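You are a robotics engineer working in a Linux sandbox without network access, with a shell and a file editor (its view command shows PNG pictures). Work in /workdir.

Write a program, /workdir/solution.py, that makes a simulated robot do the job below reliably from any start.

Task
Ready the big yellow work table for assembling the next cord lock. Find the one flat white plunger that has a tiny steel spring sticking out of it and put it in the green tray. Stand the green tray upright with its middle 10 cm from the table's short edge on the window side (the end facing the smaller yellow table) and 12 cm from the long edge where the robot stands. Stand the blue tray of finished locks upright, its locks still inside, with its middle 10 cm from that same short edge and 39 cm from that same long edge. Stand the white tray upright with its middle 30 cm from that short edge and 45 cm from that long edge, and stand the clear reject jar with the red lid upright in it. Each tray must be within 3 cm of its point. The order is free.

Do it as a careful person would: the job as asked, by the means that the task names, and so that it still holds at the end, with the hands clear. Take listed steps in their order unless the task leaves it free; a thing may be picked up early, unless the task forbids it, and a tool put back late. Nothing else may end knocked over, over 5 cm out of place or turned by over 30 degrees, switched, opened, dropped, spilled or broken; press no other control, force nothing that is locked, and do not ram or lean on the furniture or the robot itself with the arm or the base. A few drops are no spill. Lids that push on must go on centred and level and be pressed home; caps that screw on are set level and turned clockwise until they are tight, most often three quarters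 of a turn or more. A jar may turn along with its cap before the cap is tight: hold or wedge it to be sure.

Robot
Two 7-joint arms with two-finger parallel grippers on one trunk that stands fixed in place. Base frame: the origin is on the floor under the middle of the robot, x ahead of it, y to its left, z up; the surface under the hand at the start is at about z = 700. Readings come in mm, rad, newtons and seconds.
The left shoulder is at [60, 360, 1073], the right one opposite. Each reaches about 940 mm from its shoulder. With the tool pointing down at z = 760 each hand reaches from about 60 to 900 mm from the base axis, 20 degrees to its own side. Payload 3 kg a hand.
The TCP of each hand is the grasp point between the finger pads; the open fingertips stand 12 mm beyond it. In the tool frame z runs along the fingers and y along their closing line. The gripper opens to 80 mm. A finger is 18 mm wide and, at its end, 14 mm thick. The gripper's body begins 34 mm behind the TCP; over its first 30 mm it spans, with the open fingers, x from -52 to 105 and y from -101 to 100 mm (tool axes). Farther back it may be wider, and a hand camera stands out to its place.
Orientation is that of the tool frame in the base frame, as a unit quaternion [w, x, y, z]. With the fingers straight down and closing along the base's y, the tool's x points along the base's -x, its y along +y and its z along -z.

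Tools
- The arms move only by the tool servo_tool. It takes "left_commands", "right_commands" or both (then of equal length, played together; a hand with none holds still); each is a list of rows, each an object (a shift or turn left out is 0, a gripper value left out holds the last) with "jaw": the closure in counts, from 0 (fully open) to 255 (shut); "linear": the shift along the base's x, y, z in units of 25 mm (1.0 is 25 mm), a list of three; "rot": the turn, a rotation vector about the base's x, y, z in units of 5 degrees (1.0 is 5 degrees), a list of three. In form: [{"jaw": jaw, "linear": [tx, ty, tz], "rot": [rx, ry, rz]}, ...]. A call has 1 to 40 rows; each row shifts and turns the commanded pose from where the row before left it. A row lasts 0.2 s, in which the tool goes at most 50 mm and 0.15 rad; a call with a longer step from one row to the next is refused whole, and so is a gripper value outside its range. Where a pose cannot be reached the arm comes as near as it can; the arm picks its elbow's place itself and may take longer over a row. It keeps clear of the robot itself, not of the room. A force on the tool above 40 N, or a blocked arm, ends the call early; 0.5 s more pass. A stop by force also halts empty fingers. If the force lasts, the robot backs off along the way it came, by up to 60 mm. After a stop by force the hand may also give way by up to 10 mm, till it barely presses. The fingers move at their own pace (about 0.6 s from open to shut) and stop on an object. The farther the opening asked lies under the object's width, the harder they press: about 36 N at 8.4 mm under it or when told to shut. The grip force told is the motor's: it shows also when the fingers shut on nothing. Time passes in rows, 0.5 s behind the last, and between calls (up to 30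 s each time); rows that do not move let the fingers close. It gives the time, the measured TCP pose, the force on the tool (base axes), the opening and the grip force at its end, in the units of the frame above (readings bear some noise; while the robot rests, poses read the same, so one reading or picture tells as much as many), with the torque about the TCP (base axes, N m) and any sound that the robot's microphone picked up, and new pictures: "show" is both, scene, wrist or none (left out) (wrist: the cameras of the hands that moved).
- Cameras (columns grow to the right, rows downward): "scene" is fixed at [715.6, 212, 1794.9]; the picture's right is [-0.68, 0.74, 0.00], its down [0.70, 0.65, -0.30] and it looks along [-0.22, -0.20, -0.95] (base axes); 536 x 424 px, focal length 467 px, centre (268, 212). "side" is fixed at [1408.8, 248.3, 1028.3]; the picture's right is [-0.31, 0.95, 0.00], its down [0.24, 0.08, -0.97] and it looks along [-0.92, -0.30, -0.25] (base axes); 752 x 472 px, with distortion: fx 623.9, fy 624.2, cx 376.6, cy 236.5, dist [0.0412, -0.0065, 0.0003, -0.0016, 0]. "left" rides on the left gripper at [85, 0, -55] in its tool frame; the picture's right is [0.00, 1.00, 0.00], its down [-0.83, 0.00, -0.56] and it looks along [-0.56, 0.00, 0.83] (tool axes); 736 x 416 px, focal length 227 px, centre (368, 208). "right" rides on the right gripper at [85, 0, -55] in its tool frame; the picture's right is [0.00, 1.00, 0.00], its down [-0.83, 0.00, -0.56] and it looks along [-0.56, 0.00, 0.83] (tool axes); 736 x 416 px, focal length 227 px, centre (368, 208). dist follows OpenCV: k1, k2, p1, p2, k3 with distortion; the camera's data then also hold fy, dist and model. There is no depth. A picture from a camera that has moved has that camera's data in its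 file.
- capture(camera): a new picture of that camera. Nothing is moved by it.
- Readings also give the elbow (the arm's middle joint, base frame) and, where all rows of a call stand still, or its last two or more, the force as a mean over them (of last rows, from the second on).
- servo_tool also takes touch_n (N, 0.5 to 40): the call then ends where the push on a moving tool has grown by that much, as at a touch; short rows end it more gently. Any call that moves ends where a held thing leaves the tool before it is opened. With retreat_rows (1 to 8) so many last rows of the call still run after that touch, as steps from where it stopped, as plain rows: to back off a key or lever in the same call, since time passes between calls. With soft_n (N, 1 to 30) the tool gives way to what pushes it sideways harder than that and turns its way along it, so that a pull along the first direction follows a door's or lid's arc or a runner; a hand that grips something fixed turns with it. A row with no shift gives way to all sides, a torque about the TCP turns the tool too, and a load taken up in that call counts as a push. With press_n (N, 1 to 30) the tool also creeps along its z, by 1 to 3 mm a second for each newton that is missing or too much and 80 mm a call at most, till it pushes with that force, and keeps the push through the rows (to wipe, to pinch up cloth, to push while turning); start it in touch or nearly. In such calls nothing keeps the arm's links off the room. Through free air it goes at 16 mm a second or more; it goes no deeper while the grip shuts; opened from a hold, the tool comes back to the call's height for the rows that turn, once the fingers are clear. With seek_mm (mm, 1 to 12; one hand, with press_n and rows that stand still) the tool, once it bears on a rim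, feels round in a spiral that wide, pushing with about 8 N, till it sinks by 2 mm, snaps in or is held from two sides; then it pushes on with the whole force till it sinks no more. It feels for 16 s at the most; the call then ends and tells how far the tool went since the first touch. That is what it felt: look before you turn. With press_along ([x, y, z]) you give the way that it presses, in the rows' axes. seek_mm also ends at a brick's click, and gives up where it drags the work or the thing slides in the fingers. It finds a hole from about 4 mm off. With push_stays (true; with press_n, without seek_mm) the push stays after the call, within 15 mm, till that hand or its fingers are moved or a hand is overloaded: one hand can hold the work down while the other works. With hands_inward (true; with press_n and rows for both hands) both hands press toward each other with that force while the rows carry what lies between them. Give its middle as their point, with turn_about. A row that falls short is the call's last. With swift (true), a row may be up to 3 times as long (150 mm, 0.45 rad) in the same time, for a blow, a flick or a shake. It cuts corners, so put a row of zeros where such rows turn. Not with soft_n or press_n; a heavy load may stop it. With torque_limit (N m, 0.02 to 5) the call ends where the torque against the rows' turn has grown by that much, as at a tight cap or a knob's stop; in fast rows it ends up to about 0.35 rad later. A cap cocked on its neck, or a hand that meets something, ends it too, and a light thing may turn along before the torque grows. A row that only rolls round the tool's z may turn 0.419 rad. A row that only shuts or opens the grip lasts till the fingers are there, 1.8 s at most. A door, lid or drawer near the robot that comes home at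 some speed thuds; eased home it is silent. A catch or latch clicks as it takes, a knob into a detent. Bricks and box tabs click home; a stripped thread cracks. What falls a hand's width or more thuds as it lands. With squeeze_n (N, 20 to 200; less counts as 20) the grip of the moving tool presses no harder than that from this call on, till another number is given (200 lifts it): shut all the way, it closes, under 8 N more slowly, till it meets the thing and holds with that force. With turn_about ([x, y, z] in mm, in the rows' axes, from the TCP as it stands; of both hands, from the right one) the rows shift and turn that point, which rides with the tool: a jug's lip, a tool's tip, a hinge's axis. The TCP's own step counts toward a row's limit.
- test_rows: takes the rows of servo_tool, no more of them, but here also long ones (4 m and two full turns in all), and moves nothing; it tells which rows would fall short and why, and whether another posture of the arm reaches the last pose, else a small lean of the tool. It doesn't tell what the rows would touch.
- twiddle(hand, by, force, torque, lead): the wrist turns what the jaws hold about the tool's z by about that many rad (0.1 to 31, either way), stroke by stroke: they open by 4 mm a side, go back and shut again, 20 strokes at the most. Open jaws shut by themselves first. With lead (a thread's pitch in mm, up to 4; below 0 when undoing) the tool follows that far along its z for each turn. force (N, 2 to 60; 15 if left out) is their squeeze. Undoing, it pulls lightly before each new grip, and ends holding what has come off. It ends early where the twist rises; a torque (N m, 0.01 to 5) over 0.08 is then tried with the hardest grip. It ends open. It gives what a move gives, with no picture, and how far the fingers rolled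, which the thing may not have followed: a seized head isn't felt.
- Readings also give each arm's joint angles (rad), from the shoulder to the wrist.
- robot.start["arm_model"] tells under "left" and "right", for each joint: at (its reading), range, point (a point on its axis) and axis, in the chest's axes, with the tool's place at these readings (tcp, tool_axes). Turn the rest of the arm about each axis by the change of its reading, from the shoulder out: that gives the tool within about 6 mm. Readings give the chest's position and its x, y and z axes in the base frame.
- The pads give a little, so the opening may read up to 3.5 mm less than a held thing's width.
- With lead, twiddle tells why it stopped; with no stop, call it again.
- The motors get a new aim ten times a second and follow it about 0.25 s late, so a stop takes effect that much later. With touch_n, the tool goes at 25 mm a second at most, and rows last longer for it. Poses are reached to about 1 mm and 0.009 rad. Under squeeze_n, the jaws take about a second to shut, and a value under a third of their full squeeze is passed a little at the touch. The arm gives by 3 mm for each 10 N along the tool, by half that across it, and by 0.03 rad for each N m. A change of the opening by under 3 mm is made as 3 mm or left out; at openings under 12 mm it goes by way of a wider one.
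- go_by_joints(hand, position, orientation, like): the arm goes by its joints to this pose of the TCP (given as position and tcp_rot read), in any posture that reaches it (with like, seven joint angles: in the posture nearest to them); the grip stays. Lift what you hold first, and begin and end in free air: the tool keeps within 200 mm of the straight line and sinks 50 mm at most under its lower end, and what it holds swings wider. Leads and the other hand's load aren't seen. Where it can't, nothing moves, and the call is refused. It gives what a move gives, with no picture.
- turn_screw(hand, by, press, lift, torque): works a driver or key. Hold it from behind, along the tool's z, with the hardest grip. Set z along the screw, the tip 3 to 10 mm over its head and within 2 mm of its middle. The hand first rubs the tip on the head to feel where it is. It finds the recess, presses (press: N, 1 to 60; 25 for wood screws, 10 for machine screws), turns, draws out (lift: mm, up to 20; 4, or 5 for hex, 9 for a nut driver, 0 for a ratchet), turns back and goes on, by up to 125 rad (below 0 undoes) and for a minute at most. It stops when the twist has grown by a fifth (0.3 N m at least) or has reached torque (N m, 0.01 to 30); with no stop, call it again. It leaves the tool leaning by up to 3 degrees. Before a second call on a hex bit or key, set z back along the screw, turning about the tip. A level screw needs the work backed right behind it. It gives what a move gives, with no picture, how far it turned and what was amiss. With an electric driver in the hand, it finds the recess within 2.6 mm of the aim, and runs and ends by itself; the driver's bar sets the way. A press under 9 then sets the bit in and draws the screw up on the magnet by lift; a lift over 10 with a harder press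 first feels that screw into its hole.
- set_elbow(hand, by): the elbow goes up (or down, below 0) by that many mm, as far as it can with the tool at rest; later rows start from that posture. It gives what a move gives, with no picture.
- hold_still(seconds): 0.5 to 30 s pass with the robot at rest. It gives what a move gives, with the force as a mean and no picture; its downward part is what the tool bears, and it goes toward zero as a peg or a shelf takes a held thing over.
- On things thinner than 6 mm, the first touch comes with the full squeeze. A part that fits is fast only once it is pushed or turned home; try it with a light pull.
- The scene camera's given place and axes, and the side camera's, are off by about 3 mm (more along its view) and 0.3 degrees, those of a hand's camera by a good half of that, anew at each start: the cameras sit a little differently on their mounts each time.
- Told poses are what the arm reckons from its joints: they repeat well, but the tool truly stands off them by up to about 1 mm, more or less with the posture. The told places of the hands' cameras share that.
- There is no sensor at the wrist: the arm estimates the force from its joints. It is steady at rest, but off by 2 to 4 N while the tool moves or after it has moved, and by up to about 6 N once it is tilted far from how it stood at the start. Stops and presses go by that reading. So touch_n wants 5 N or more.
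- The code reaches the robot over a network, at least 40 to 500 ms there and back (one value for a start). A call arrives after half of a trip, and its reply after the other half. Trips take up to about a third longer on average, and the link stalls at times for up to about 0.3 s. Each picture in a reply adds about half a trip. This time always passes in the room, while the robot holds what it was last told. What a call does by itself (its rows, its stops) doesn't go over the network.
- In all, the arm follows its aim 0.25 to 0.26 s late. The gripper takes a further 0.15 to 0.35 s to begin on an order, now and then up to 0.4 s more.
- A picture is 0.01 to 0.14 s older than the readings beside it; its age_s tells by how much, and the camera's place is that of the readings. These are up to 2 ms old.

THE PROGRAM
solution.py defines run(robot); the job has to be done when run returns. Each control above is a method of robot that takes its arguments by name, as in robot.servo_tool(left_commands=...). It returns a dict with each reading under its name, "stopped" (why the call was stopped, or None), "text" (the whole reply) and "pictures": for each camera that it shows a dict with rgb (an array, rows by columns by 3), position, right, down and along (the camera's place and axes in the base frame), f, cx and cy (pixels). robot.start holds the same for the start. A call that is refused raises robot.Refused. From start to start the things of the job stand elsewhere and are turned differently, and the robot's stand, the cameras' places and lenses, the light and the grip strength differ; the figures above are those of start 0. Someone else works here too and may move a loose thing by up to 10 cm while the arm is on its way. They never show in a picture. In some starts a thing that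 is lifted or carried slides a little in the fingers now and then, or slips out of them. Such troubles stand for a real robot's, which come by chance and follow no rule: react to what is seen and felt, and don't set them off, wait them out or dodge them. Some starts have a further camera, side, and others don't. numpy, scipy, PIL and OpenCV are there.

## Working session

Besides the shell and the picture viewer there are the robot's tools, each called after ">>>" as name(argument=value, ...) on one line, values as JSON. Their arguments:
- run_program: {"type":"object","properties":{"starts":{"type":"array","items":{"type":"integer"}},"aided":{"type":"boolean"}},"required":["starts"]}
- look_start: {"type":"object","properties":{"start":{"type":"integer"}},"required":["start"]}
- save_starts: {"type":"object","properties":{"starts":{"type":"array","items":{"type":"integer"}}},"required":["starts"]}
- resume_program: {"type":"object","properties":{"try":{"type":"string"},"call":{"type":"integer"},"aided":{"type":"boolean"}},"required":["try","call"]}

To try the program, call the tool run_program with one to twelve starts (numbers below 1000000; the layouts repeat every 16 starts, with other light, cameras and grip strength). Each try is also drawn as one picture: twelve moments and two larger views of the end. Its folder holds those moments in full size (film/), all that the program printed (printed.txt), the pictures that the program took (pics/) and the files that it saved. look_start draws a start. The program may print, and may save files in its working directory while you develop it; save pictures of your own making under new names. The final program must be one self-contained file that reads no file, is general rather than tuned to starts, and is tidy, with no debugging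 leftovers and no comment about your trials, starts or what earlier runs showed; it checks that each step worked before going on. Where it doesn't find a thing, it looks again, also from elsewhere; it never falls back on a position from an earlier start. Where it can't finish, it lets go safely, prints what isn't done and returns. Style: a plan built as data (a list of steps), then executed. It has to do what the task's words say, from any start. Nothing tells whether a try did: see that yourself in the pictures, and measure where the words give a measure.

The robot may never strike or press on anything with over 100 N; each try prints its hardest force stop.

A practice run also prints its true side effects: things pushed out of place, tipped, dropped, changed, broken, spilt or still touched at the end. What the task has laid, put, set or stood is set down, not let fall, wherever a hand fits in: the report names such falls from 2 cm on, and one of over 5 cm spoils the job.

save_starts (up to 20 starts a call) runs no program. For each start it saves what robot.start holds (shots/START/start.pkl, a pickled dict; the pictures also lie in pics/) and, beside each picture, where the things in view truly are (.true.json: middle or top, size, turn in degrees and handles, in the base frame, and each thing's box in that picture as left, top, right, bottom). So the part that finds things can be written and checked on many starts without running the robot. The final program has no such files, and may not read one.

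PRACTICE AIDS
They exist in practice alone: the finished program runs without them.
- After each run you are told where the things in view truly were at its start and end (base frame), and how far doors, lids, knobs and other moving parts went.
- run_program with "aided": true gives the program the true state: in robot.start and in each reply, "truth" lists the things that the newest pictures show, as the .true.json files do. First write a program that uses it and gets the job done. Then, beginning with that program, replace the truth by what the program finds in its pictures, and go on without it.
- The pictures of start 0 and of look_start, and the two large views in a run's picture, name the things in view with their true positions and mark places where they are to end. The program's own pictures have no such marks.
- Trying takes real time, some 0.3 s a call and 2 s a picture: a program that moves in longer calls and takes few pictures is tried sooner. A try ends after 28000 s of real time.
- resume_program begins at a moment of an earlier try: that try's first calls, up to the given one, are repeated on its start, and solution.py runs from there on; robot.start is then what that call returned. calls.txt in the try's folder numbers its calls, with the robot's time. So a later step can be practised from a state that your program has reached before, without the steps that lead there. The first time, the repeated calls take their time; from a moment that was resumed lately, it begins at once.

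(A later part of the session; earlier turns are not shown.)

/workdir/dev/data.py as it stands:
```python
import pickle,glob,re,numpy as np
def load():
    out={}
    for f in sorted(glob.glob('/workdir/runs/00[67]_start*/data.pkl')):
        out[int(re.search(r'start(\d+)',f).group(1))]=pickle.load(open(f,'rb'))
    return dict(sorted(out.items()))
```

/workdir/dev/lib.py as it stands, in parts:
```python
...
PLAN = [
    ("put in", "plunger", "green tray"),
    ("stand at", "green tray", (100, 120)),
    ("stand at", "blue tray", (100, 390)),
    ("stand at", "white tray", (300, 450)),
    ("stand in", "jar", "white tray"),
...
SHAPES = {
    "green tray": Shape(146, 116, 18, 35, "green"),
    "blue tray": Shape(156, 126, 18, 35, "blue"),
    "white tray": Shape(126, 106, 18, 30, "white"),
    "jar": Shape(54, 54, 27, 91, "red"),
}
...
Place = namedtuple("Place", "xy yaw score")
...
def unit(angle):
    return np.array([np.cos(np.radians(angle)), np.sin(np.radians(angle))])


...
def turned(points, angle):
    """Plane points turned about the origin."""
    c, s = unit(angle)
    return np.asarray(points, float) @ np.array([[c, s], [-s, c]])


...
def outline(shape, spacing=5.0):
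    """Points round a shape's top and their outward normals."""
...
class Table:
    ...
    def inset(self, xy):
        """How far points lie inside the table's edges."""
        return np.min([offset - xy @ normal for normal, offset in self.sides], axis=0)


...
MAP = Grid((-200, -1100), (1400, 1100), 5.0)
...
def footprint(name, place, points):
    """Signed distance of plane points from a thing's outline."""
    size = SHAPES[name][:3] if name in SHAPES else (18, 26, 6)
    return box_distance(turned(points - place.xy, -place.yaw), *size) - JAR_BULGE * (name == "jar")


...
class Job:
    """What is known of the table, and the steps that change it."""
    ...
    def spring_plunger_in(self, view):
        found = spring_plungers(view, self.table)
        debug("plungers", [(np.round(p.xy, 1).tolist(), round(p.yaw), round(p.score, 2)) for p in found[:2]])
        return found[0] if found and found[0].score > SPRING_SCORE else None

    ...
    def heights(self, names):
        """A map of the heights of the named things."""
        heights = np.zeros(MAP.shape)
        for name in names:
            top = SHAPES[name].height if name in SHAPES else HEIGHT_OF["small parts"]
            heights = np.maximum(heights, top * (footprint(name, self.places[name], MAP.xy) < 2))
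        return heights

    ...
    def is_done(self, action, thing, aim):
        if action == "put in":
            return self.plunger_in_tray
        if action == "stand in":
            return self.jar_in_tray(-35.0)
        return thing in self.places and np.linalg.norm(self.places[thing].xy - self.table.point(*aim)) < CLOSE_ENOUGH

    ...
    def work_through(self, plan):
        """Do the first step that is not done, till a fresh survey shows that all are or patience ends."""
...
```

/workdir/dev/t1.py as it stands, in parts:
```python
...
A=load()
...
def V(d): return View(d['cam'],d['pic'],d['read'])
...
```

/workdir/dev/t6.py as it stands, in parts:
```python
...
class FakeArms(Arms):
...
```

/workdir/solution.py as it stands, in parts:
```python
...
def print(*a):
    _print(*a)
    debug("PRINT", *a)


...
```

>>> run_program(starts=[3,5,6,7])

```text
start 3: the program ran to its end; ended at 319 s after 154 calls; force stops 0; side effects: none; picture: runs/012_start3/film.png
truly, at the start (base frame, mm): cord lock plunger with a spring on it middle [337.0, 266.0, 702.0], turned 27.0 degrees; pass tray top [721.0, 259.0, 704.0], turned -90.0 degrees; green parts tray middle [721.0, 259.0, 717.0], turned -90.0 degrees; assembly spot top [410.0, 150.0, 700.0], turned -90.0 degrees; blue parts tray middle [695.0, -204.0, 717.0], turned -171.0 degrees; yellow work table top [750.0, -70.0, 700.0], turned -90.0 degrees; white parts tray middle [913.0, -212.0, 715.0], turned -98.0 degrees; reject jar middle [778.0, -82.0, 744.0], turned -5.0 degrees; reject tray top [913.0, -212.0, 704.0], turned -98.0 degrees; cord lock housing middle [565.0, 104.0, 704.0], turned -40.0 degrees; cord lock housing middle [590.0, 90.0, 704.0], turned 72.0 degrees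; cord lock housing middle [542.0, 100.0, 704.0], turned 149.0 degrees; cord lock housing middle [605.0, 85.0, 704.0], turned 75.0 degrees; cord lock plunger middle [508.0, 109.0, 702.0], turned 98.0 degrees; cord lock housing middle [588.0, 68.0, 711.0], turned 71.0 degrees; cord lock plunger middle [624.0, 74.0, 702.0], turned 4.0 degrees
truly, at the end (base frame, mm): cord lock plunger with a spring on it middle [437.0, 238.0, 706.0], turned 91.0 degrees; pass tray top [439.0, 236.0, 704.0], turned -90.0 degrees; green parts tray middle [439.0, 236.0, 717.0], turned -90.0 degrees; assembly spot top [410.0, 150.0, 700.0], turned -90.0 degrees; blue parts tray middle [706.0, 235.0, 717.0], turned 180.0 degrees; yellow work table top [750.0, -70.0, 700.0], turned -90.0 degrees; white parts tray middle [769.0, 37.0, 715.0], turned -62.0 degrees; reject jar middle [773.0, 40.0, 748.0], turned -19.0 degrees; reject tray top [769.0, 37.0, 704.0], turned -62.0 degrees; finished cord lock middle [440.0, -355.0, 704.0], turned -90.0 degrees; finished cord lock middle [415.0, -295.0, 704.0], turned -74.0 degrees; parts scoop middle [450.0, -510.0, 716.0], turned -75.0 degrees; finished cord lock middle [475.0, -310.0, 704.0], turned -72.0 degrees; marker pen middle [380.0, -550.0, 709.0], turned -82.0 degrees; finished cord lock middle [500.0, -370.0, 704.0], turned -6.0 degrees; finished cord lock middle [450.0, -250.0, 704.0], turned 57.0 degrees
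truly, parts that move: cord lock button slides from 0 (shut) to 3 (open) mm: -0 at the start, -0 to -0 on the way, -0 at the end; kitchen scale tare button slides from 0 (shut) to 2 (open) mm: -0 at the start, -0 to -0 on the way, -0 at the end
The table is ready.

start 5: the program ran to its end; ended at 385 s after 195 calls; force stops 0; side effects: none; picture: runs/012_start5/film.png
truly, at the start (base frame, mm): cord lock plunger with a spring on it middle [227.0, 34.0, 702.0], turned 47.0 degrees; pass tray top [681.0, 82.0, 704.0], turned -90.0 degrees; green parts tray middle [681.0, 82.0, 717.0], turned -90.0 degrees; assembly spot top [310.0, 150.0, 700.0], turned -90.0 degrees; blue parts tray middle [529.0, -333.0, 717.0], turned 11.0 degrees; yellow work table top [650.0, -70.0, 700.0], turned -90.0 degrees; white parts tray middle [737.0, -292.0, 715.0], turned 20.0 degrees; reject jar middle [580.0, -136.0, 744.0], turned 99.0 degrees; reject tray top [737.0, -292.0, 704.0], turned 20.0 degrees; cord lock housing middle [465.0, 104.0, 704.0], turned -40.0 degrees; cord lock housing middle [490.0, 90.0, 704.0], turned 72.0 degrees; cord lock housing middle [505.0, 85.0, 704.0], turned 75.0 degrees; jar lid middle [580.0, -136.0, 784.0], turned 99.0 degrees; cord lock housing middle [488.0, 68.0, 711.0], turned 71.0 degrees; cord lock plunger middle [524.0, 74.0, 702.0], turned 4.0 degrees; cord lock housing middle [442.0, 100.0, 704.0], turned 149.0 degrees
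truly, at the end (base frame, mm): cord lock plunger with a spring on it middle [342.0, 227.0, 706.0], turned 90.0 degrees; pass tray top [338.0, 228.0, 704.0], turned -90.0 degrees; green parts tray middle [338.0, 228.0, 717.0], turned -90.0 degrees; assembly spot top [310.0, 150.0, 700.0], turned -90.0 degrees; blue parts tray middle [609.0, 229.0, 717.0], turned 1.0 degrees; yellow work table top [650.0, -70.0, 700.0], turned -90.0 degrees; white parts tray middle [670.0, 31.0, 715.0], turned 0.0 degrees; reject jar middle [669.0, 31.0, 748.0], turned 86.0 degrees; reject tray top [670.0, 31.0, 704.0], turned 0.0 degrees; finished cord lock middle [340.0, -355.0, 704.0], turned -90.0 degrees; cord lock button middle [346.0, -355.0, 704.0], slid to -0.0 (shut 0.0, open 3.0); finished cord lock middle [400.0, -370.0, 704.0], turned -6.0 degrees; finished cord lock middle [375.0, -310.0, 704.0], turned -72.0 degrees; finished cord lock middle [315.0, -295.0, 704.0], turned -74.0 degrees; cord lock button middle [321.0, -293.0, 704.0], slid to -0.0 (shut 0.0, open 3.0); cord lock button middle [381.0, -308.0, 704.0], slid to -0.0 (shut 0.0, open 3.0)
truly, parts that move: cord lock button slides from 0 (shut) to 3 (open) mm: -0 at the start, -0 to -0 on the way, -0 at the end; kitchen scale tare button slides from 0 (shut) to 2 (open) mm: -0 at the start, -0 to -0 on the way, -0 at the end
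plunger: it slipped out of the fingers
jar: it slid in the fingers
The table is ready.

start 6: the program ran to its end; ended at 468 s after 204 calls; force stops 0; side effects: none; picture: runs/012_start6/film.png
truly, at the start (base frame, mm): cord lock plunger with a spring on it middle [366.0, 145.0, 702.0], turned -13.0 degrees; pass tray top [729.0, -23.0, 704.0], turned -90.0 degrees; green parts tray middle [729.0, -23.0, 717.0], turned -90.0 degrees; assembly spot top [310.0, 150.0, 700.0], turned -90.0 degrees; blue parts tray middle [572.0, -312.0, 717.0], turned -62.0 degrees; yellow work table top [650.0, -70.0, 700.0], turned -90.0 degrees; white parts tray middle [894.0, -308.0, 715.0], turned 126.0 degrees; reject jar middle [630.0, -140.0, 744.0], turned -92.0 degrees; reject tray top [894.0, -308.0, 704.0], turned 126.0 degrees; cord lock button middle [559.0, -325.0, 708.0], slid to -0.0 (shut 0.0, open 3.0); finished cord lock middle [554.0, -321.0, 708.0], turned -135.0 degrees; finished cord lock middle [569.0, -355.0, 708.0], turned 120.0 degrees; cord lock button middle [563.0, -358.0, 708.0], slid to -0.0 (shut 0.0, open 3.0); cord lock button middle [543.0, -291.0, 708.0], slid to -0.0 (shut 0.0, open 3.0); finished cord lock middle [593.0, -302.0, 708.0], turned -46.0 degrees; finished cord lock middle [539.0, -286.0, 708.0], turned -136.0 degrees
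truly, at the end (base frame, mm): cord lock plunger with a spring on it middle [343.0, 234.0, 706.0], turned -76.0 degrees; pass tray top [341.0, 233.0, 704.0], turned -90.0 degrees; green parts tray middle [341.0, 233.0, 717.0], turned -90.0 degrees; assembly spot top [310.0, 150.0, 700.0], turned -90.0 degrees; blue parts tray middle [611.0, 232.0, 717.0], turned -90.0 degrees; yellow work table top [650.0, -70.0, 700.0], turned -90.0 degrees; white parts tray middle [670.0, 34.0, 715.0], turned -180.0 degrees; reject jar middle [668.0, 42.0, 748.0], turned -120.0 degrees; reject tray top [670.0, 34.0, 704.0], turned -180.0 degrees; finished cord lock middle [340.0, -355.0, 704.0], turned -90.0 degrees; cord lock button middle [346.0, -355.0, 704.0], slid to -0.0 (shut 0.0, open 3.0); finished cord lock middle [400.0, -370.0, 704.0], turned -6.0 degrees; finished cord lock middle [375.0, -310.0, 704.0], turned -72.0 degrees; finished cord lock middle [315.0, -295.0, 704.0], turned -74.0 degrees; parts scoop middle [350.0, -510.0, 716.0], turned -75.0 degrees; finished cord lock middle [350.0, -250.0, 704.0], turned 57.0 degrees
truly, parts that move: cord lock button slides from 0 (shut) to 3 (open) mm: -0 at the start, -0 to -0 on the way, -0 at the end; kitchen scale tare button slides from 0 (shut) to 2 (open) mm: -0 at the start, -0 to -0 on the way, -0 at the end
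plunger: it slipped out of the fingers
white tray: it slid in the fingers
The table is ready.

start 7: the program ran to its end; ended at 356 s after 178 calls; force stops 0; side effects: none; picture: runs/012_start7/film.png
truly, at the start (base frame, mm): cord lock plunger with a spring on it middle [244.0, 15.0, 702.0], turned -50.0 degrees; pass tray top [735.0, 258.0, 704.0], turned -90.0 degrees; green parts tray middle [735.0, 258.0, 717.0], turned -90.0 degrees; assembly spot top [310.0, 150.0, 700.0], turned -90.0 degrees; blue parts tray middle [514.0, -277.0, 717.0], turned -178.0 degrees; yellow work table top [650.0, -70.0, 700.0], turned -90.0 degrees; white parts tray middle [671.0, -112.0, 715.0], turned 144.0 degrees; reject jar middle [723.0, -304.0, 744.0], turned 146.0 degrees; reject tray top [671.0, -112.0, 704.0], turned 144.0 degrees; cord lock button middle [508.0, -259.0, 708.0], slid to -0.0 (shut 0.0, open 3.0); cord lock button middle [476.0, -249.0, 708.0], slid to -0.0 (shut 0.0, open 3.0); finished cord lock middle [514.0, -257.0, 708.0], turned 109.0 degrees; finished cord lock middle [477.0, -255.0, 708.0], turned 4.0 degrees; cord lock button middle [546.0, -261.0, 708.0], slid to -0.0 (shut 0.0, open 3.0); cord lock button middle [480.0, -293.0, 708.0], slid to -0.0 (shut 0.0, open 3.0); finished cord lock middle [552.0, -259.0, 708.0], turned 108.0 degrees
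truly, at the end (base frame, mm): cord lock plunger with a spring on it middle [340.0, 232.0, 706.0], turned -163.0 degrees; pass tray top [338.0, 231.0, 704.0], turned -180.0 degrees; green parts tray middle [338.0, 231.0, 717.0], turned -180.0 degrees; assembly spot top [310.0, 150.0, 700.0], turned -90.0 degrees; blue parts tray middle [611.0, 233.0, 717.0], turned -180.0 degrees; yellow work table top [650.0, -70.0, 700.0], turned -90.0 degrees; white parts tray middle [672.0, 34.0, 715.0], turned 180.0 degrees; reject jar middle [671.0, 35.0, 748.0], turned 141.0 degrees; reject tray top [672.0, 34.0, 704.0], turned 180.0 degrees; finished cord lock middle [340.0, -355.0, 704.0], turned -90.0 degrees; cord lock button middle [346.0, -355.0, 704.0], slid to -0.0 (shut 0.0, open 3.0); finished cord lock middle [400.0, -370.0, 704.0], turned -6.0 degrees; cord lock button middle [401.0, -364.0, 704.0], slid to -0.0 (shut 0.0, open 3.0); finished cord lock middle [375.0, -310.0, 704.0], turned -72.0 degrees; finished cord lock middle [315.0, -295.0, 704.0], turned -74.0 degrees; cord lock button middle [321.0, -293.0, 704.0], slid to -0.0 (shut 0.0, open 3.0)
truly, parts that move: cord lock button slides from 0 (shut) to 3 (open) mm: -0 at the start, -0 to -0 on the way, -0 at the end; kitchen scale tare button slides from 0 (shut) to 2 (open) mm: -0 at the start, -0 to -0 on the way, -0 at the end
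The table is ready.
```

```bash
cd /workdir && python3 dev/sumup.py 012
```

```text
== 012_start3
   p:l L43, g:l, b:r p15 L101, j:r L47 ASIDE, b:l, j:r ASIDE, w:r p-22, j:r p10 L47, [The table is ready.]
== 012_start5
   p:l L43, [plunger: it slipped out of the fingers], p:l L43, g:r, X, b:l L101, w:r ASIDE, b:l L89, j:r p10 ASIDE, b:l, w:r, j:r p10 L47, [jar: it slid in the fingers], j:r L47, [The table is ready.]
== 012_start6
   p:r L52, j:r ASIDE, p:r L43, [plunger: it slipped out of the fingers], p:r L43, g:r, X, b:r L101, j:r ASIDE, b:r L57, w:r L62, j:r ASIDE, [white tray: it slid in the fingers], w:r, j:r L47, [The table is ready.]
== 012_start7
   p:l L43, g:l, b:r L101, w:r p-22 ASIDE, b:r L57, j:r ASIDE, b:r L35, w:r L62, j:r ASIDE, w:r, j:r L47, [The table is ready.]
```

```bash
cd /workdir/dev && cp ../solution.py good_v2.py && cat > t13.py <<'EOF'
# offline run of the whole step logic: python3 t13.py [seed=N] [starts]
from t1 import *
import lib,sys
from multiprocessing import Pool
exec(open('t6.py').read().split("PL=")[0].split("import lib,sys")[1])
lib.debug=lambda *a: None
seed=int(next((a[5:] for a in sys.argv if a.startswith('seed=')),0))
COL={'plunger':(255,0,255),'green tray':(0,255,0),'blue tray':(255,128,0),'white tray':(255,255,255),'jar':(0,255,255)}
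class Sim(Job):
    def survey(s):
        if s.clutter is None:
            Job.survey(s); s.out=[]; s.pl=V([d for d in s.arms.a['D'] if d['tag']=='p200'][0]); s.p=s.spring_plunger_in(s.pl)
            if seed:
                rng=np.random.default_rng(seed*1000+s.n); name=list(SHAPES)[rng.integers(4)]
                for _ in range(99):
                    q=s.places[name]._replace(xy=s.places[name].xy+rng.uniform(60,100)*unit(rng.uniform(0,360)))
                    H=np.maximum(s.clutter,s.heights(set(SHAPES)-{name}))
                    if not H[footprint(name,q,MAP.xy)<5].any() and s.table.inset(q.xy)>80: s.places[name]=q; s.out.append(f'({name[0]}>{q.xy.round()})'); break
            H=np.maximum(s.clutter,s.heights(SHAPES)); im=cv2.applyColorMap(np.clip(H*2.4,0,255).astype(np.uint8),cv2.COLORMAP_HOT); im[s.table.inset(MAP.xy)<0]=(60,40,40)
            s.im=cv2.resize(im,None,fx=2,fy=2,interpolation=cv2.INTER_NEAREST)
    def search_plunger(s): s.places['plunger']=s.p; s.plunger_view=s.pl
    def inspect(s,name): s.locks_area=(1,1)
    def carry(s,name,goal,r):
        h=r.grasp.hold; P=np.array([p[:2]-turned(h.offset,p[3]) for p in r.poses]); old=s.places[name]
        cv2.polylines(s.im,[np.rint((P-MAP.low)/2.5)[:,::-1].astype(np.int32)],False,COL[name],1)
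        s.places[name]=Place(P[-1],old.yaw+r.poses[-1][3]-r.grasp.yaw,0); L=r.poses[:,2].max()-h.z
        if name in SHAPES: cv2.polylines(s.im,[np.rint((P[-1]+turned(outline(SHAPES[name])[0],s.places[name].yaw)-MAP.low)/2.5)[:,::-1].astype(np.int32)],True,COL[name],1)
        s.out.append(f'{name[0]}:{h.hand[0]}'+(f' p{h.lean[0]}' if h.lean[0] else '')+(' TILT' if abs(h.lean[1])>11 else '')+(f' L{L:.0f}' if L>12.5 and not(goal.into and r.arrives and L<48) else '')+('' if r.arrives else '*'))
        if name=='plunger':
            s.clutter[np.linalg.norm(MAP.xy-old.xy,axis=-1)<18]=0; s.p=s.places.pop(name); s.plunger_in_tray=r.arrives
def one(n):
    class R: start={}
    j=Sim(R); j.n=n; j.arms=FakeArms(A[n]); t0=time.time()
    lib.print=lambda m: j.out.append('['+m[:24]+']')
    j.work_through(PLAN)
    print(n%16,', '.join(j.out),'' if all(j.is_done(*s) for s in PLAN) else 'UNDONE',f'{time.time()-t0:.0f}s',flush=True)
    return j.im[150:530,200:660]
if __name__=='__main__':
    cv2.setNumThreads(1)
    ns=[96+int(a) for a in sys.argv[1:] if a.isdigit()] or [n for n in A if n!=104]
    ims=Pool(2).map(one,ns,1); c=4 if len(ims)>6 else min(3,len(ims))
    while len(ims)%c: ims.append(ims[0]*0)
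    im=np.vstack([np.hstack(ims[i:i+c]) for i in range(0,len(ims),c)]); f=min(1,1400/im.shape[1])
    cv2.imwrite('v.png',cv2.resize(im,None,fx=f,fy=f,interpolation=cv2.INTER_AREA))
EOF
OMP_NUM_THREADS=1 timeout 570 python3 t13.py 3 4 5 6 7 9
```

```text
4 p:r, g:r, b:r L35, w:r, j:r  23s
3 p:l, g:l, j:r L47*, b:l, j:r*, w:r p15, j:r p10  30s
5 p:l, g:r, w:r*, j:r p10*, b:l, w:r, j:r p10  50s
6 j:r*, p:r, g:r, j:r*, b:r L35, j:r*, w:r, j:r  48s
9 p:l, g:l, j:r*, b:r, w:r, j:r  39s
7 p:l, g:l, w:r p-22*, j:r*, b:r L35, j:r*, j:r*, w:r, j:r  51s
```

View /workdir/dev/v.png

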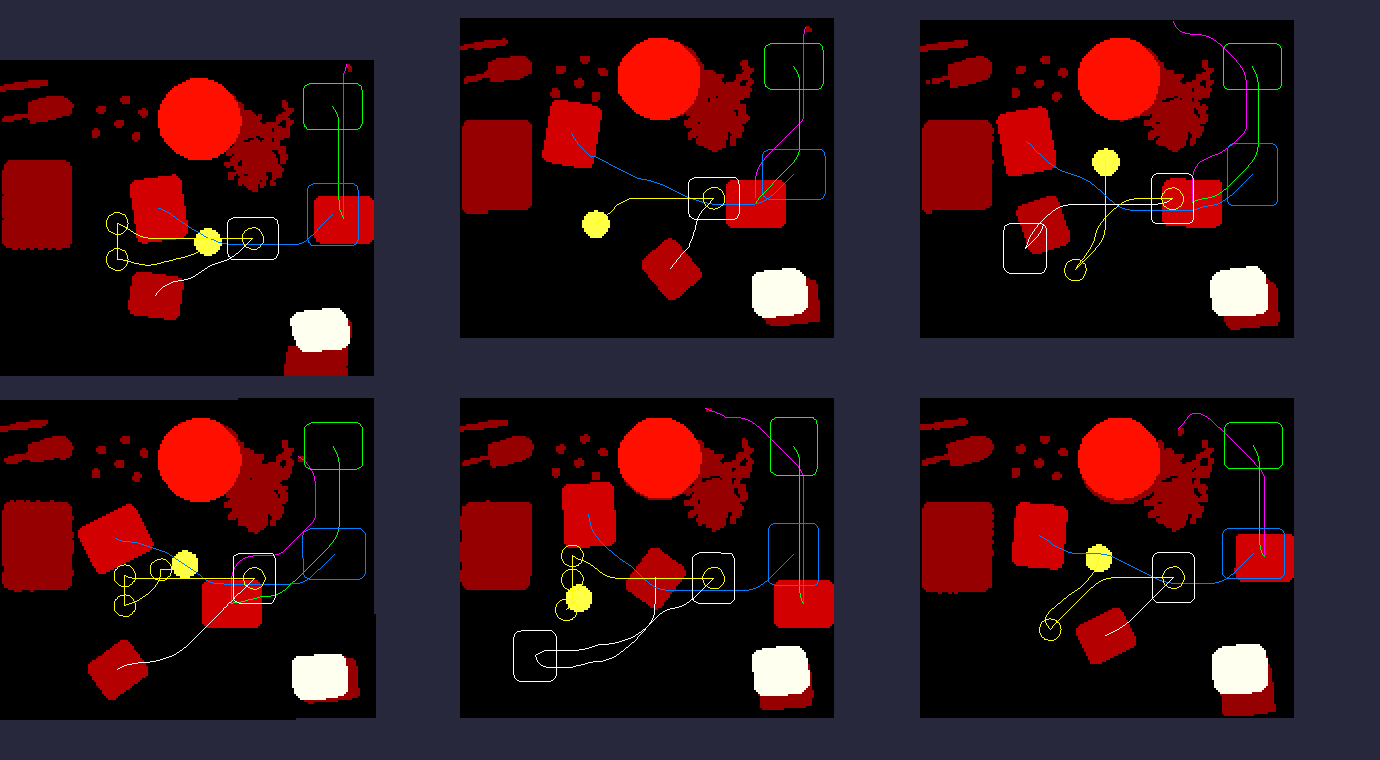

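```bash
cd /workdir; wc -l dev/s*.py solution.py
```

```text
   138 dev/s1_head.py
   235 dev/s2_view.py
    59 dev/s3_plunger.py
   321 dev/s4_plan.py
   515 dev/s5_job.py
    18 dev/sumup.py
  1289 solution.py
  2575 total
```

```bash
cd /workdir; cat dev/s1_head.py dev/s2_view.py
```

```text
"""Ready the yellow work table for the next cord lock.

The spring plunger goes into the green tray, the three trays go to their points and the reject
jar into the white tray. Lengths are in mm, angles in degrees, places in the robot's base frame.
"""
import itertools
from collections import namedtuple

import cv2
import numpy as np
from scipy import ndimage
from scipy.optimize import minimize
from scipy.sparse import coo_matrix
from scipy.sparse.csgraph import dijkstra
from scipy.spatial import cKDTree
from scipy.spatial.transform import Rotation

# ---------------------------------------------------------------------------- the job

# Steps as (action, thing, aim). A tray's aim is its distance from the table's short edge on the
# window side and from its front long edge.
PLAN = [
    ("put in", "plunger", "green tray"),
    ("stand at", "green tray", (100, 120)),
    ("stand at", "blue tray", (100, 390)),
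    ("stand at", "white tray", (300, 450)),
    ("stand in", "jar", "white tray"),
]

# Top outline (length, width, corner radius), height and colour of what is recognised by its top.
Shape = namedtuple("Shape", "length width corner height colour")
SHAPES = {
    "green tray": Shape(146, 116, 18, 35, "green"),
    "blue tray": Shape(156, 126, 18, 35, "blue"),
    "white tray": Shape(126, 106, 18, 30, "white"),
    "jar": Shape(54, 54, 27, 91, "red"),
}
TABLE_Z = 700.0
TRAY_FLOOR = 4.0
TRAY_LIP = 3.0       # the lip stands out beyond the wall
TRAY_DRAFT = 10.0    # the walls lean outward
JAR_BULGE = 5.0      # the body stands out beyond the lid

HANDS = ("left", "right")
SHOULDER = {"left": np.array([60.0, 360.0, 1073.0]), "right": np.array([60.0, -360.0, 1073.0])}
CAMERA_IN_TOOL = np.array([85.0, 0.0, -55.0])
UP = np.array([0.0, 0.0, 1.0])

Place = namedtuple("Place", "xy yaw score")


class Trouble(Exception):
    """A step did not work; the message tells what was seen or felt."""


class Slip(Trouble):
    """A held thing slid in the fingers or left them."""


# ---------------------------------------------------------------------------- geometry

def unit(angle):
    return np.array([np.cos(np.radians(angle)), np.sin(np.radians(angle))])


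def bearing(vector):
    return float(np.degrees(np.arctan2(vector[1], vector[0])))


def wrap(angle, period=360.0):
    return (angle + period / 2) % period - period / 2


def turned(points, angle):
    """Plane points turned about the origin."""
    c, s = unit(angle)
    return np.asarray(points, float) @ np.array([[c, s], [-s, c]])


def at_height(xy, z):
    xy = np.asarray(xy, float)
    return np.concatenate([xy, np.broadcast_to(z, xy.shape[:-1])[..., None]], -1)


def box_distance(points, length, width, corner):
    """Signed distance of plane points from a rounded rectangle about the origin."""
    q = np.abs(points) - [length / 2 - corner, width / 2 - corner]
    return np.linalg.norm(np.maximum(q, 0), axis=-1) + np.minimum(q.max(-1), 0) - corner


def outline(shape, spacing=5.0):
    """Points round a shape's top and their outward normals."""
    half = np.array([shape.length, shape.width]) / 2 - shape.corner
    points, normals = [], []
    for side, sign in enumerate([(1, 1), (-1, 1), (-1, -1), (1, -1)]):
        for angle in np.arange(0, 90, np.degrees(spacing / shape.corner)):
            normals.append(unit(90 * side + angle))
            points.append(half * sign + shape.corner * normals[-1])
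        normal, onward = unit(90 * side + 90), unit(90 * side + 180)
        for run_length in np.arange(0, 2 * half[side % 2], spacing):
            normals.append(normal)
            points.append(half * sign + shape.corner * normal + run_length * onward)
    return np.array(points), np.array(normals)


def disc(radius):
    reach = np.arange(-int(radius), int(radius) + 1)
    return (np.hypot(*np.meshgrid(reach, reach)) <= radius).astype(np.uint8)


class Grid:
    """A level raster, indexed by [x, y]."""

    def __init__(self, low, high, cell):
        self.low, self.cell = np.asarray(low, float), cell
        axes = [np.arange(a, b + cell / 2, cell) for a, b in zip(low, high)]
        self.xy = np.stack(np.meshgrid(*axes, indexing="ij"), -1)
        self.shape = self.xy.shape[:2]

    @classmethod
    def about(cls, centre, reach, cell):
        reach = round(reach / cell) * cell
        return cls(np.asarray(centre, float) - reach, np.asarray(centre, float) + reach, cell)

    def index(self, xy):
        ij = np.clip(np.rint((np.asarray(xy) - self.low) / self.cell).astype(int), 0, np.array(self.shape) - 1)
        return ij[..., 0], ij[..., 1]


def correlate(image, kernel):
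    return cv2.filter2D(image.astype(np.float32), -1, kernel.astype(np.float32), borderType=cv2.BORDER_CONSTANT)


def tool_pose(reading, hand):
    w, x, y, z = reading[hand + "_tcp_rot"]
    return np.array(reading[hand + "_position"], float), Rotation.from_quat([x, y, z, w]).as_matrix()


# ---------------------------------------------------------------------------- pictures

class View:
    """One picture with its camera, its colour masks and the pixels that the robot leaves free."""

    def __init__(self, camera, picture, reading):
        self.position = np.array(picture["position"], float)
        self.axes = np.array([picture["right"], picture["down"], picture["along"]], float)
        self.focal = picture["f"]
        self.centre = np.array([picture["cx"], picture["cy"]]) - 0.5
        self.rgb = np.asarray(picture["rgb"], np.float32)
        self.clear = np.ones(self.rgb.shape[:2], bool)
        for hand in HANDS:
            (self._hide_gripper if hand == camera else self._hide_arm)(hand, reading)
        self.colour = self._colours()

    def project(self, points):
        """Pixels of points; those behind the camera fall outside the picture."""
        local = (points - self.position) @ self.axes.T
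        pixels = self.centre + self.focal * local[..., :2] / np.maximum(local[..., 2:], 1.0)
        return np.where(local[..., 2:] > 1.0, np.clip(pixels, -9e3, 9e3), -9e3).astype(np.float32)

    def sample(self, image, points):
        """The image's values at a raster of points, zero outside the picture."""
        return cv2.remap(image.astype(np.float32), self.project(points), None, cv2.INTER_LINEAR)

    def sees(self, points):
        return self.sample(self.clear, points) > 0.99

    def hide(self, points):
        """Leave out the part of the picture that a convex body covers."""
        hull = np.rint(cv2.convexHull(self.project(points))).astype(np.int32)
        self.clear = cv2.fillConvexPoly(self.clear.astype(np.uint8), hull, 0) > 0

    def _rays(self, step):
        rows, columns = np.indices(self.rgb.shape[:2])[:, ::step, ::step]
        local = (np.stack([columns, rows], -1) - self.centre) / self.focal
        rays = at_height(local, 1.0) @ self.axes
        return rays / np.linalg.norm(rays, axis=-1, keepdims=True)

    def _hide_arm(self, hand, reading):
        tcp, axes = tool_pose(reading, hand)
        chain = np.array([SHOULDER[hand] - 300 * UP, SHOULDER[hand], reading[hand + "_elbow"],
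                          tcp - 240 * axes[:, 2], tcp - 70 * axes[:, 2]])
        balls = np.linspace(chain[:-1], chain[1:], 7).reshape(-1, 3) - self.position
        misses = np.sum(balls ** 2, -1) - np.maximum(self._rays(4) @ balls.T, 0) ** 2
        free = (misses.min(-1) > 115 ** 2).astype(np.uint8)
        self.clear &= cv2.resize(free, self.clear.shape[::-1], interpolation=cv2.INTER_NEAREST) > 0

    def _hide_gripper(self, hand, reading):
        tcp, axes = tool_pose(reading, hand)
        gap = reading[hand + "_width"] / 2
        section = [(gap - 2, 13.5), (gap + 15, 13.5), (gap + 32, -30), (gap + 32, -45), (gap - 2, -45)]
        for side in (-1, 1):
            self.hide(tcp + np.array([(x, side * y, z) for x in (-11, 11) for y, z in section]) @ axes.T)
        self.clear[int(self.project(tcp + axes @ [22.0, 0.0, -32.0])[1]):] = False

    def _colours(self):
        """Masks by hue and saturation; the table's own colour sets the scale for white."""
        hue, saturation, value = cv2.split(cv2.cvtColor(cv2.GaussianBlur(self.rgb, (0, 0), 0.6), cv2.COLOR_RGB2HSV))
        yellow = (hue > 24) & (hue < 58)
        wood = yellow & (saturation > 0.5) & (value > 50) & self.clear
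        if wood.sum() < 500:
            raise Trouble("a picture shows no table")
        self.table_rgb = np.median(self.rgb[wood], axis=0)
        full, bright = np.median(saturation[wood]), np.median(value[wood])
        tinted = (saturation > 0.25) & (value > 25)
        table = yellow & (saturation > 0.58 * full) & (value > 0.25 * bright)
        return {
            "table": table,
            "lit table": table & (value > 0.62 * bright),
            "white": (saturation <= 0.55 * full) & (value > 0.5 * bright) & ((saturation < 0.25) | (hue < 60)),
            "green": tinted & (hue > 75) & (hue < 170),
            "blue": tinted & (hue > 185) & (hue < 235),
            "purple": tinted & (hue > 250) & (hue < 320),
            "red": (saturation > 0.42) & (value > 0.3 * bright) & ((hue < 19) | (hue > 340)),
        }


def share(views, colour, points):
    """For a raster of points: the share of the views that show a colour there, and how many see it.

    Steep views count most, as grazing ones catch the window's glare.
    """
    total = weights = count = 0
    for view in views:
        seen = view.sees(points)
        sight = view.position - points
        weight = seen * (sight[..., 2] / np.linalg.norm(sight, axis=-1)) ** 3
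        total = total + weight * view.sample(view.colour[colour], points)
        weights, count = weights + weight, count + seen
    return total / np.maximum(weights, 1e-6), count


class Table:
    """The table top's edges, measured in pictures."""

    def __init__(self, views):
        grid = Grid((-100, -1500), (1400, 1500), 3.0)
        wood, count = share(views, "lit table", at_height(grid.xy, TABLE_Z))
        wood = cv2.morphologyEx((wood > 0.8).astype(np.uint8), cv2.MORPH_OPEN, disc(3))
        labels, number = ndimage.label(wood)
        if not number:
            raise Trouble("the table is not in view")
        top = labels == 1 + np.argmax(np.bincount(labels.ravel())[1:])
        top = ndimage.binary_fill_holes(top)
        border = grid.xy[top & ~ndimage.binary_erosion(top) & ndimage.binary_erosion(count > 0, iterations=3)]

        def straightness(angle):
            local = np.rint(turned(border, -angle) / grid.cell).astype(int)
            return sum(np.sum(np.convolve(np.bincount(c - c.min()), [1, 2, 1]) ** 2.0) for c in local.T)

        angle = max(np.arange(-45, 45, 0.1), key=straightness)
        sides = []
        for quarter in range(4):
            normal = unit(angle + 90 * quarter)
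            offsets = border @ normal
            outer = offsets[offsets > np.percentile(grid.xy[top] @ normal, 85)]
            if not len(outer):
                outer = np.array([np.max(grid.xy[top] @ normal)])
            support = np.sum(np.abs(outer[:, None] - outer) < 5, axis=1)
            line = outer[np.abs(outer - outer[np.argmax(support)]) < 5]
            sides.append((normal, line.mean(), len(line) * grid.cell))
        self.sides = [side[:2] for side in sides]

        # The window end is the short edge that has the smaller yellow table beyond it.
        first = int(sides[0][1] + sides[2][1] < sides[1][1] + sides[3][1])
        others = grid.xy[(wood > 0) & ~top & (count > 1)]
        end = max((first, first + 2), key=lambda k: np.sum(others @ sides[k][0] > sides[k][1] + 100) - sides[k][1])
        # The front edge is the worker's: seen from there the window end lies to the left.
        self.end, self.front = sides[end], sides[(end + 1) % 4]
        if min(self.end[2], self.front[2]) < 250:
            raise Trouble("too little of the table's edges is in view")
        self.yaw = bearing(-self.front[0])

    def point(self, from_end, from_front):
        return self.end[0] * (self.end[1] - from_end) + self.front[0] * (self.front[1] - from_front)

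    def inset(self, xy):
        """How far points lie inside the table's edges."""
        return np.min([offset - xy @ normal for normal, offset in self.sides], axis=0)


def match_top(shape, views, grid, allowed, z):
    """Where in the grid a shape's top matches best: its colour along the rim, none round it."""
    colour, count = share(views, shape.colour, at_height(grid.xy, z))
    signed = (2 * colour - 1) * (count > 0)
    patch = Grid.about((0, 0), np.hypot(shape.length, shape.width) / 2 + 14, grid.cell).xy
    best = Place(None, 0.0, -np.inf)
    for yaw in np.arange(0, 180, 180 if shape.corner * 2 == shape.length else 6):
        distance = box_distance(turned(patch, -yaw), *shape[:3])
        rim, around = (distance < -2) & (distance > -18), (distance > 2) & (distance < 12)
        score = np.where(allowed, correlate(signed, rim / rim.sum() - around / around.sum()) / 2, -1)
        peak = np.unravel_index(np.argmax(score), grid.shape)
        if score[peak] > best.score:
            best = Place(grid.xy[peak], yaw, float(score[peak]))
    return best


def fit_top(shape, views, place, z):
    """Fit a shape's top outline to the colour's edges; the score is the share of it that agrees.

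    The top's height is fitted too, as a camera's small error in height tells at close range.
    """
    points, normals = outline(shape)
    xy, yaw, score = np.array(place.xy, float), place.yaw, 0.0
    for reach in (12.0, 8.0, 5.0, 4.0):
        offsets = np.arange(-reach, reach + 0.1, 0.5)
        spoke, normal = turned(points, yaw), turned(normals, yaw)
        probes = at_height((xy + spoke)[:, None] + offsets[:, None] * normal[:, None], z)
        slopes = np.column_stack([normal, spoke[:, 0] * normal[:, 1] - spoke[:, 1] * normal[:, 0]])
        rows, gaps, weights, expected = [], [], [], 0
        for view in views:
            # Where the outer wall faces the camera, the colour's edge is not the top's.
            toward = np.sum(normal * (view.position[:2] - xy - spoke), -1) / (view.position[2] - z)
            usable = view.sees(probes).all(1) & (toward < (0.2 if shape.length > shape.width else 0.05))
            profile = view.sample(view.colour[shape.colour], probes)
            edge = usable & (profile[:, :2].mean(1) > 0.7) & (profile[:, -2:].mean(1) < 0.3)
            rows.append(np.column_stack([slopes, -toward])[edge])
            gaps.append(profile[edge].sum(1) * 0.5 - reach - 0.25)
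            weights.append(np.full(edge.sum(), view.focal / (view.position[2] - z)))
            expected += usable.sum()
        rows, gaps, weights = np.concatenate(rows), np.concatenate(gaps), np.concatenate(weights)
        if len(gaps) < 8:
            return Place(xy, yaw, 0.0)
        step = np.zeros(4)
        for _ in range(6):
            weight = weights / weights.max() / (1 + ((gaps - rows @ step) / (reach / 3)) ** 2)
            step = np.linalg.solve(rows.T * weight @ rows + np.diag([0.2, 0.2, 200, 12]), rows.T * weight @ gaps)
        xy, yaw, z = xy + step[:2], yaw + np.degrees(step[2]), z + step[3]
        score = np.sum(np.abs(gaps - rows @ step) < 3) / max(expected, 0.4 * len(points))
    return Place(xy, yaw, float(score))


def find(name, views, grid, allowed, raised=0.0):
    """The place of a tray or of the jar within the allowed cells, or None."""
    shape = SHAPES[name]
    z = TABLE_Z + shape.height + raised
    rough = match_top(shape, views, grid, allowed, z)
    if rough.score < 0.3:
        return None
    place = fit_top(shape, views, rough, z)
    sure = place.score > 0.65 if len(views) == 1 else rough.score > 0.62
    return place if sure else None


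def scene_error(scene, hand_views, places):
    """By how much the far scene camera misplaces things, judged by the hands' cameras."""
    errors = []
    for name, place in places.items():
        shape = SHAPES[name]
        far, near = (fit_top(shape, views, place, TABLE_Z + shape.height) for views in ([scene], hand_views))
        if min(far.score, near.score) > 0.6:
            errors.append(far.xy - near.xy)
    return np.median(errors, axis=0) if errors else np.zeros(2)


def body_points(name, place, margin):
    """Points round the top and the foot of a tray or of the jar."""
    shape = SHAPES[name]
    points, normals = outline(shape, 10.0)
    rim = place.xy + turned(points + normals * (margin + JAR_BULGE * (name == "jar")), place.yaw)
    return np.vstack([at_height(rim, TABLE_Z), at_height(rim, TABLE_Z + shape.height)])


def white_area(view, name, place):
    """How much white lies on a tray's floor, in square mm."""
    length, width = SHAPES[name][:2]
    floor = Grid((10 - length / 2, 10 - width / 2), (length / 2 - 10, width / 2 - 10), 1.0).xy
    points = at_height(place.xy + turned(floor, place.yaw), TABLE_Z + TRAY_FLOOR + 5)
    white = view.sample(view.colour["white"], points) * view.sees(points) > 0.5
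    white &= box_distance(floor, length - 20, width - 20, 12) < 0
    return float(cv2.morphologyEx(white.astype(np.uint8), cv2.MORPH_OPEN, disc(1.5)).sum())
```

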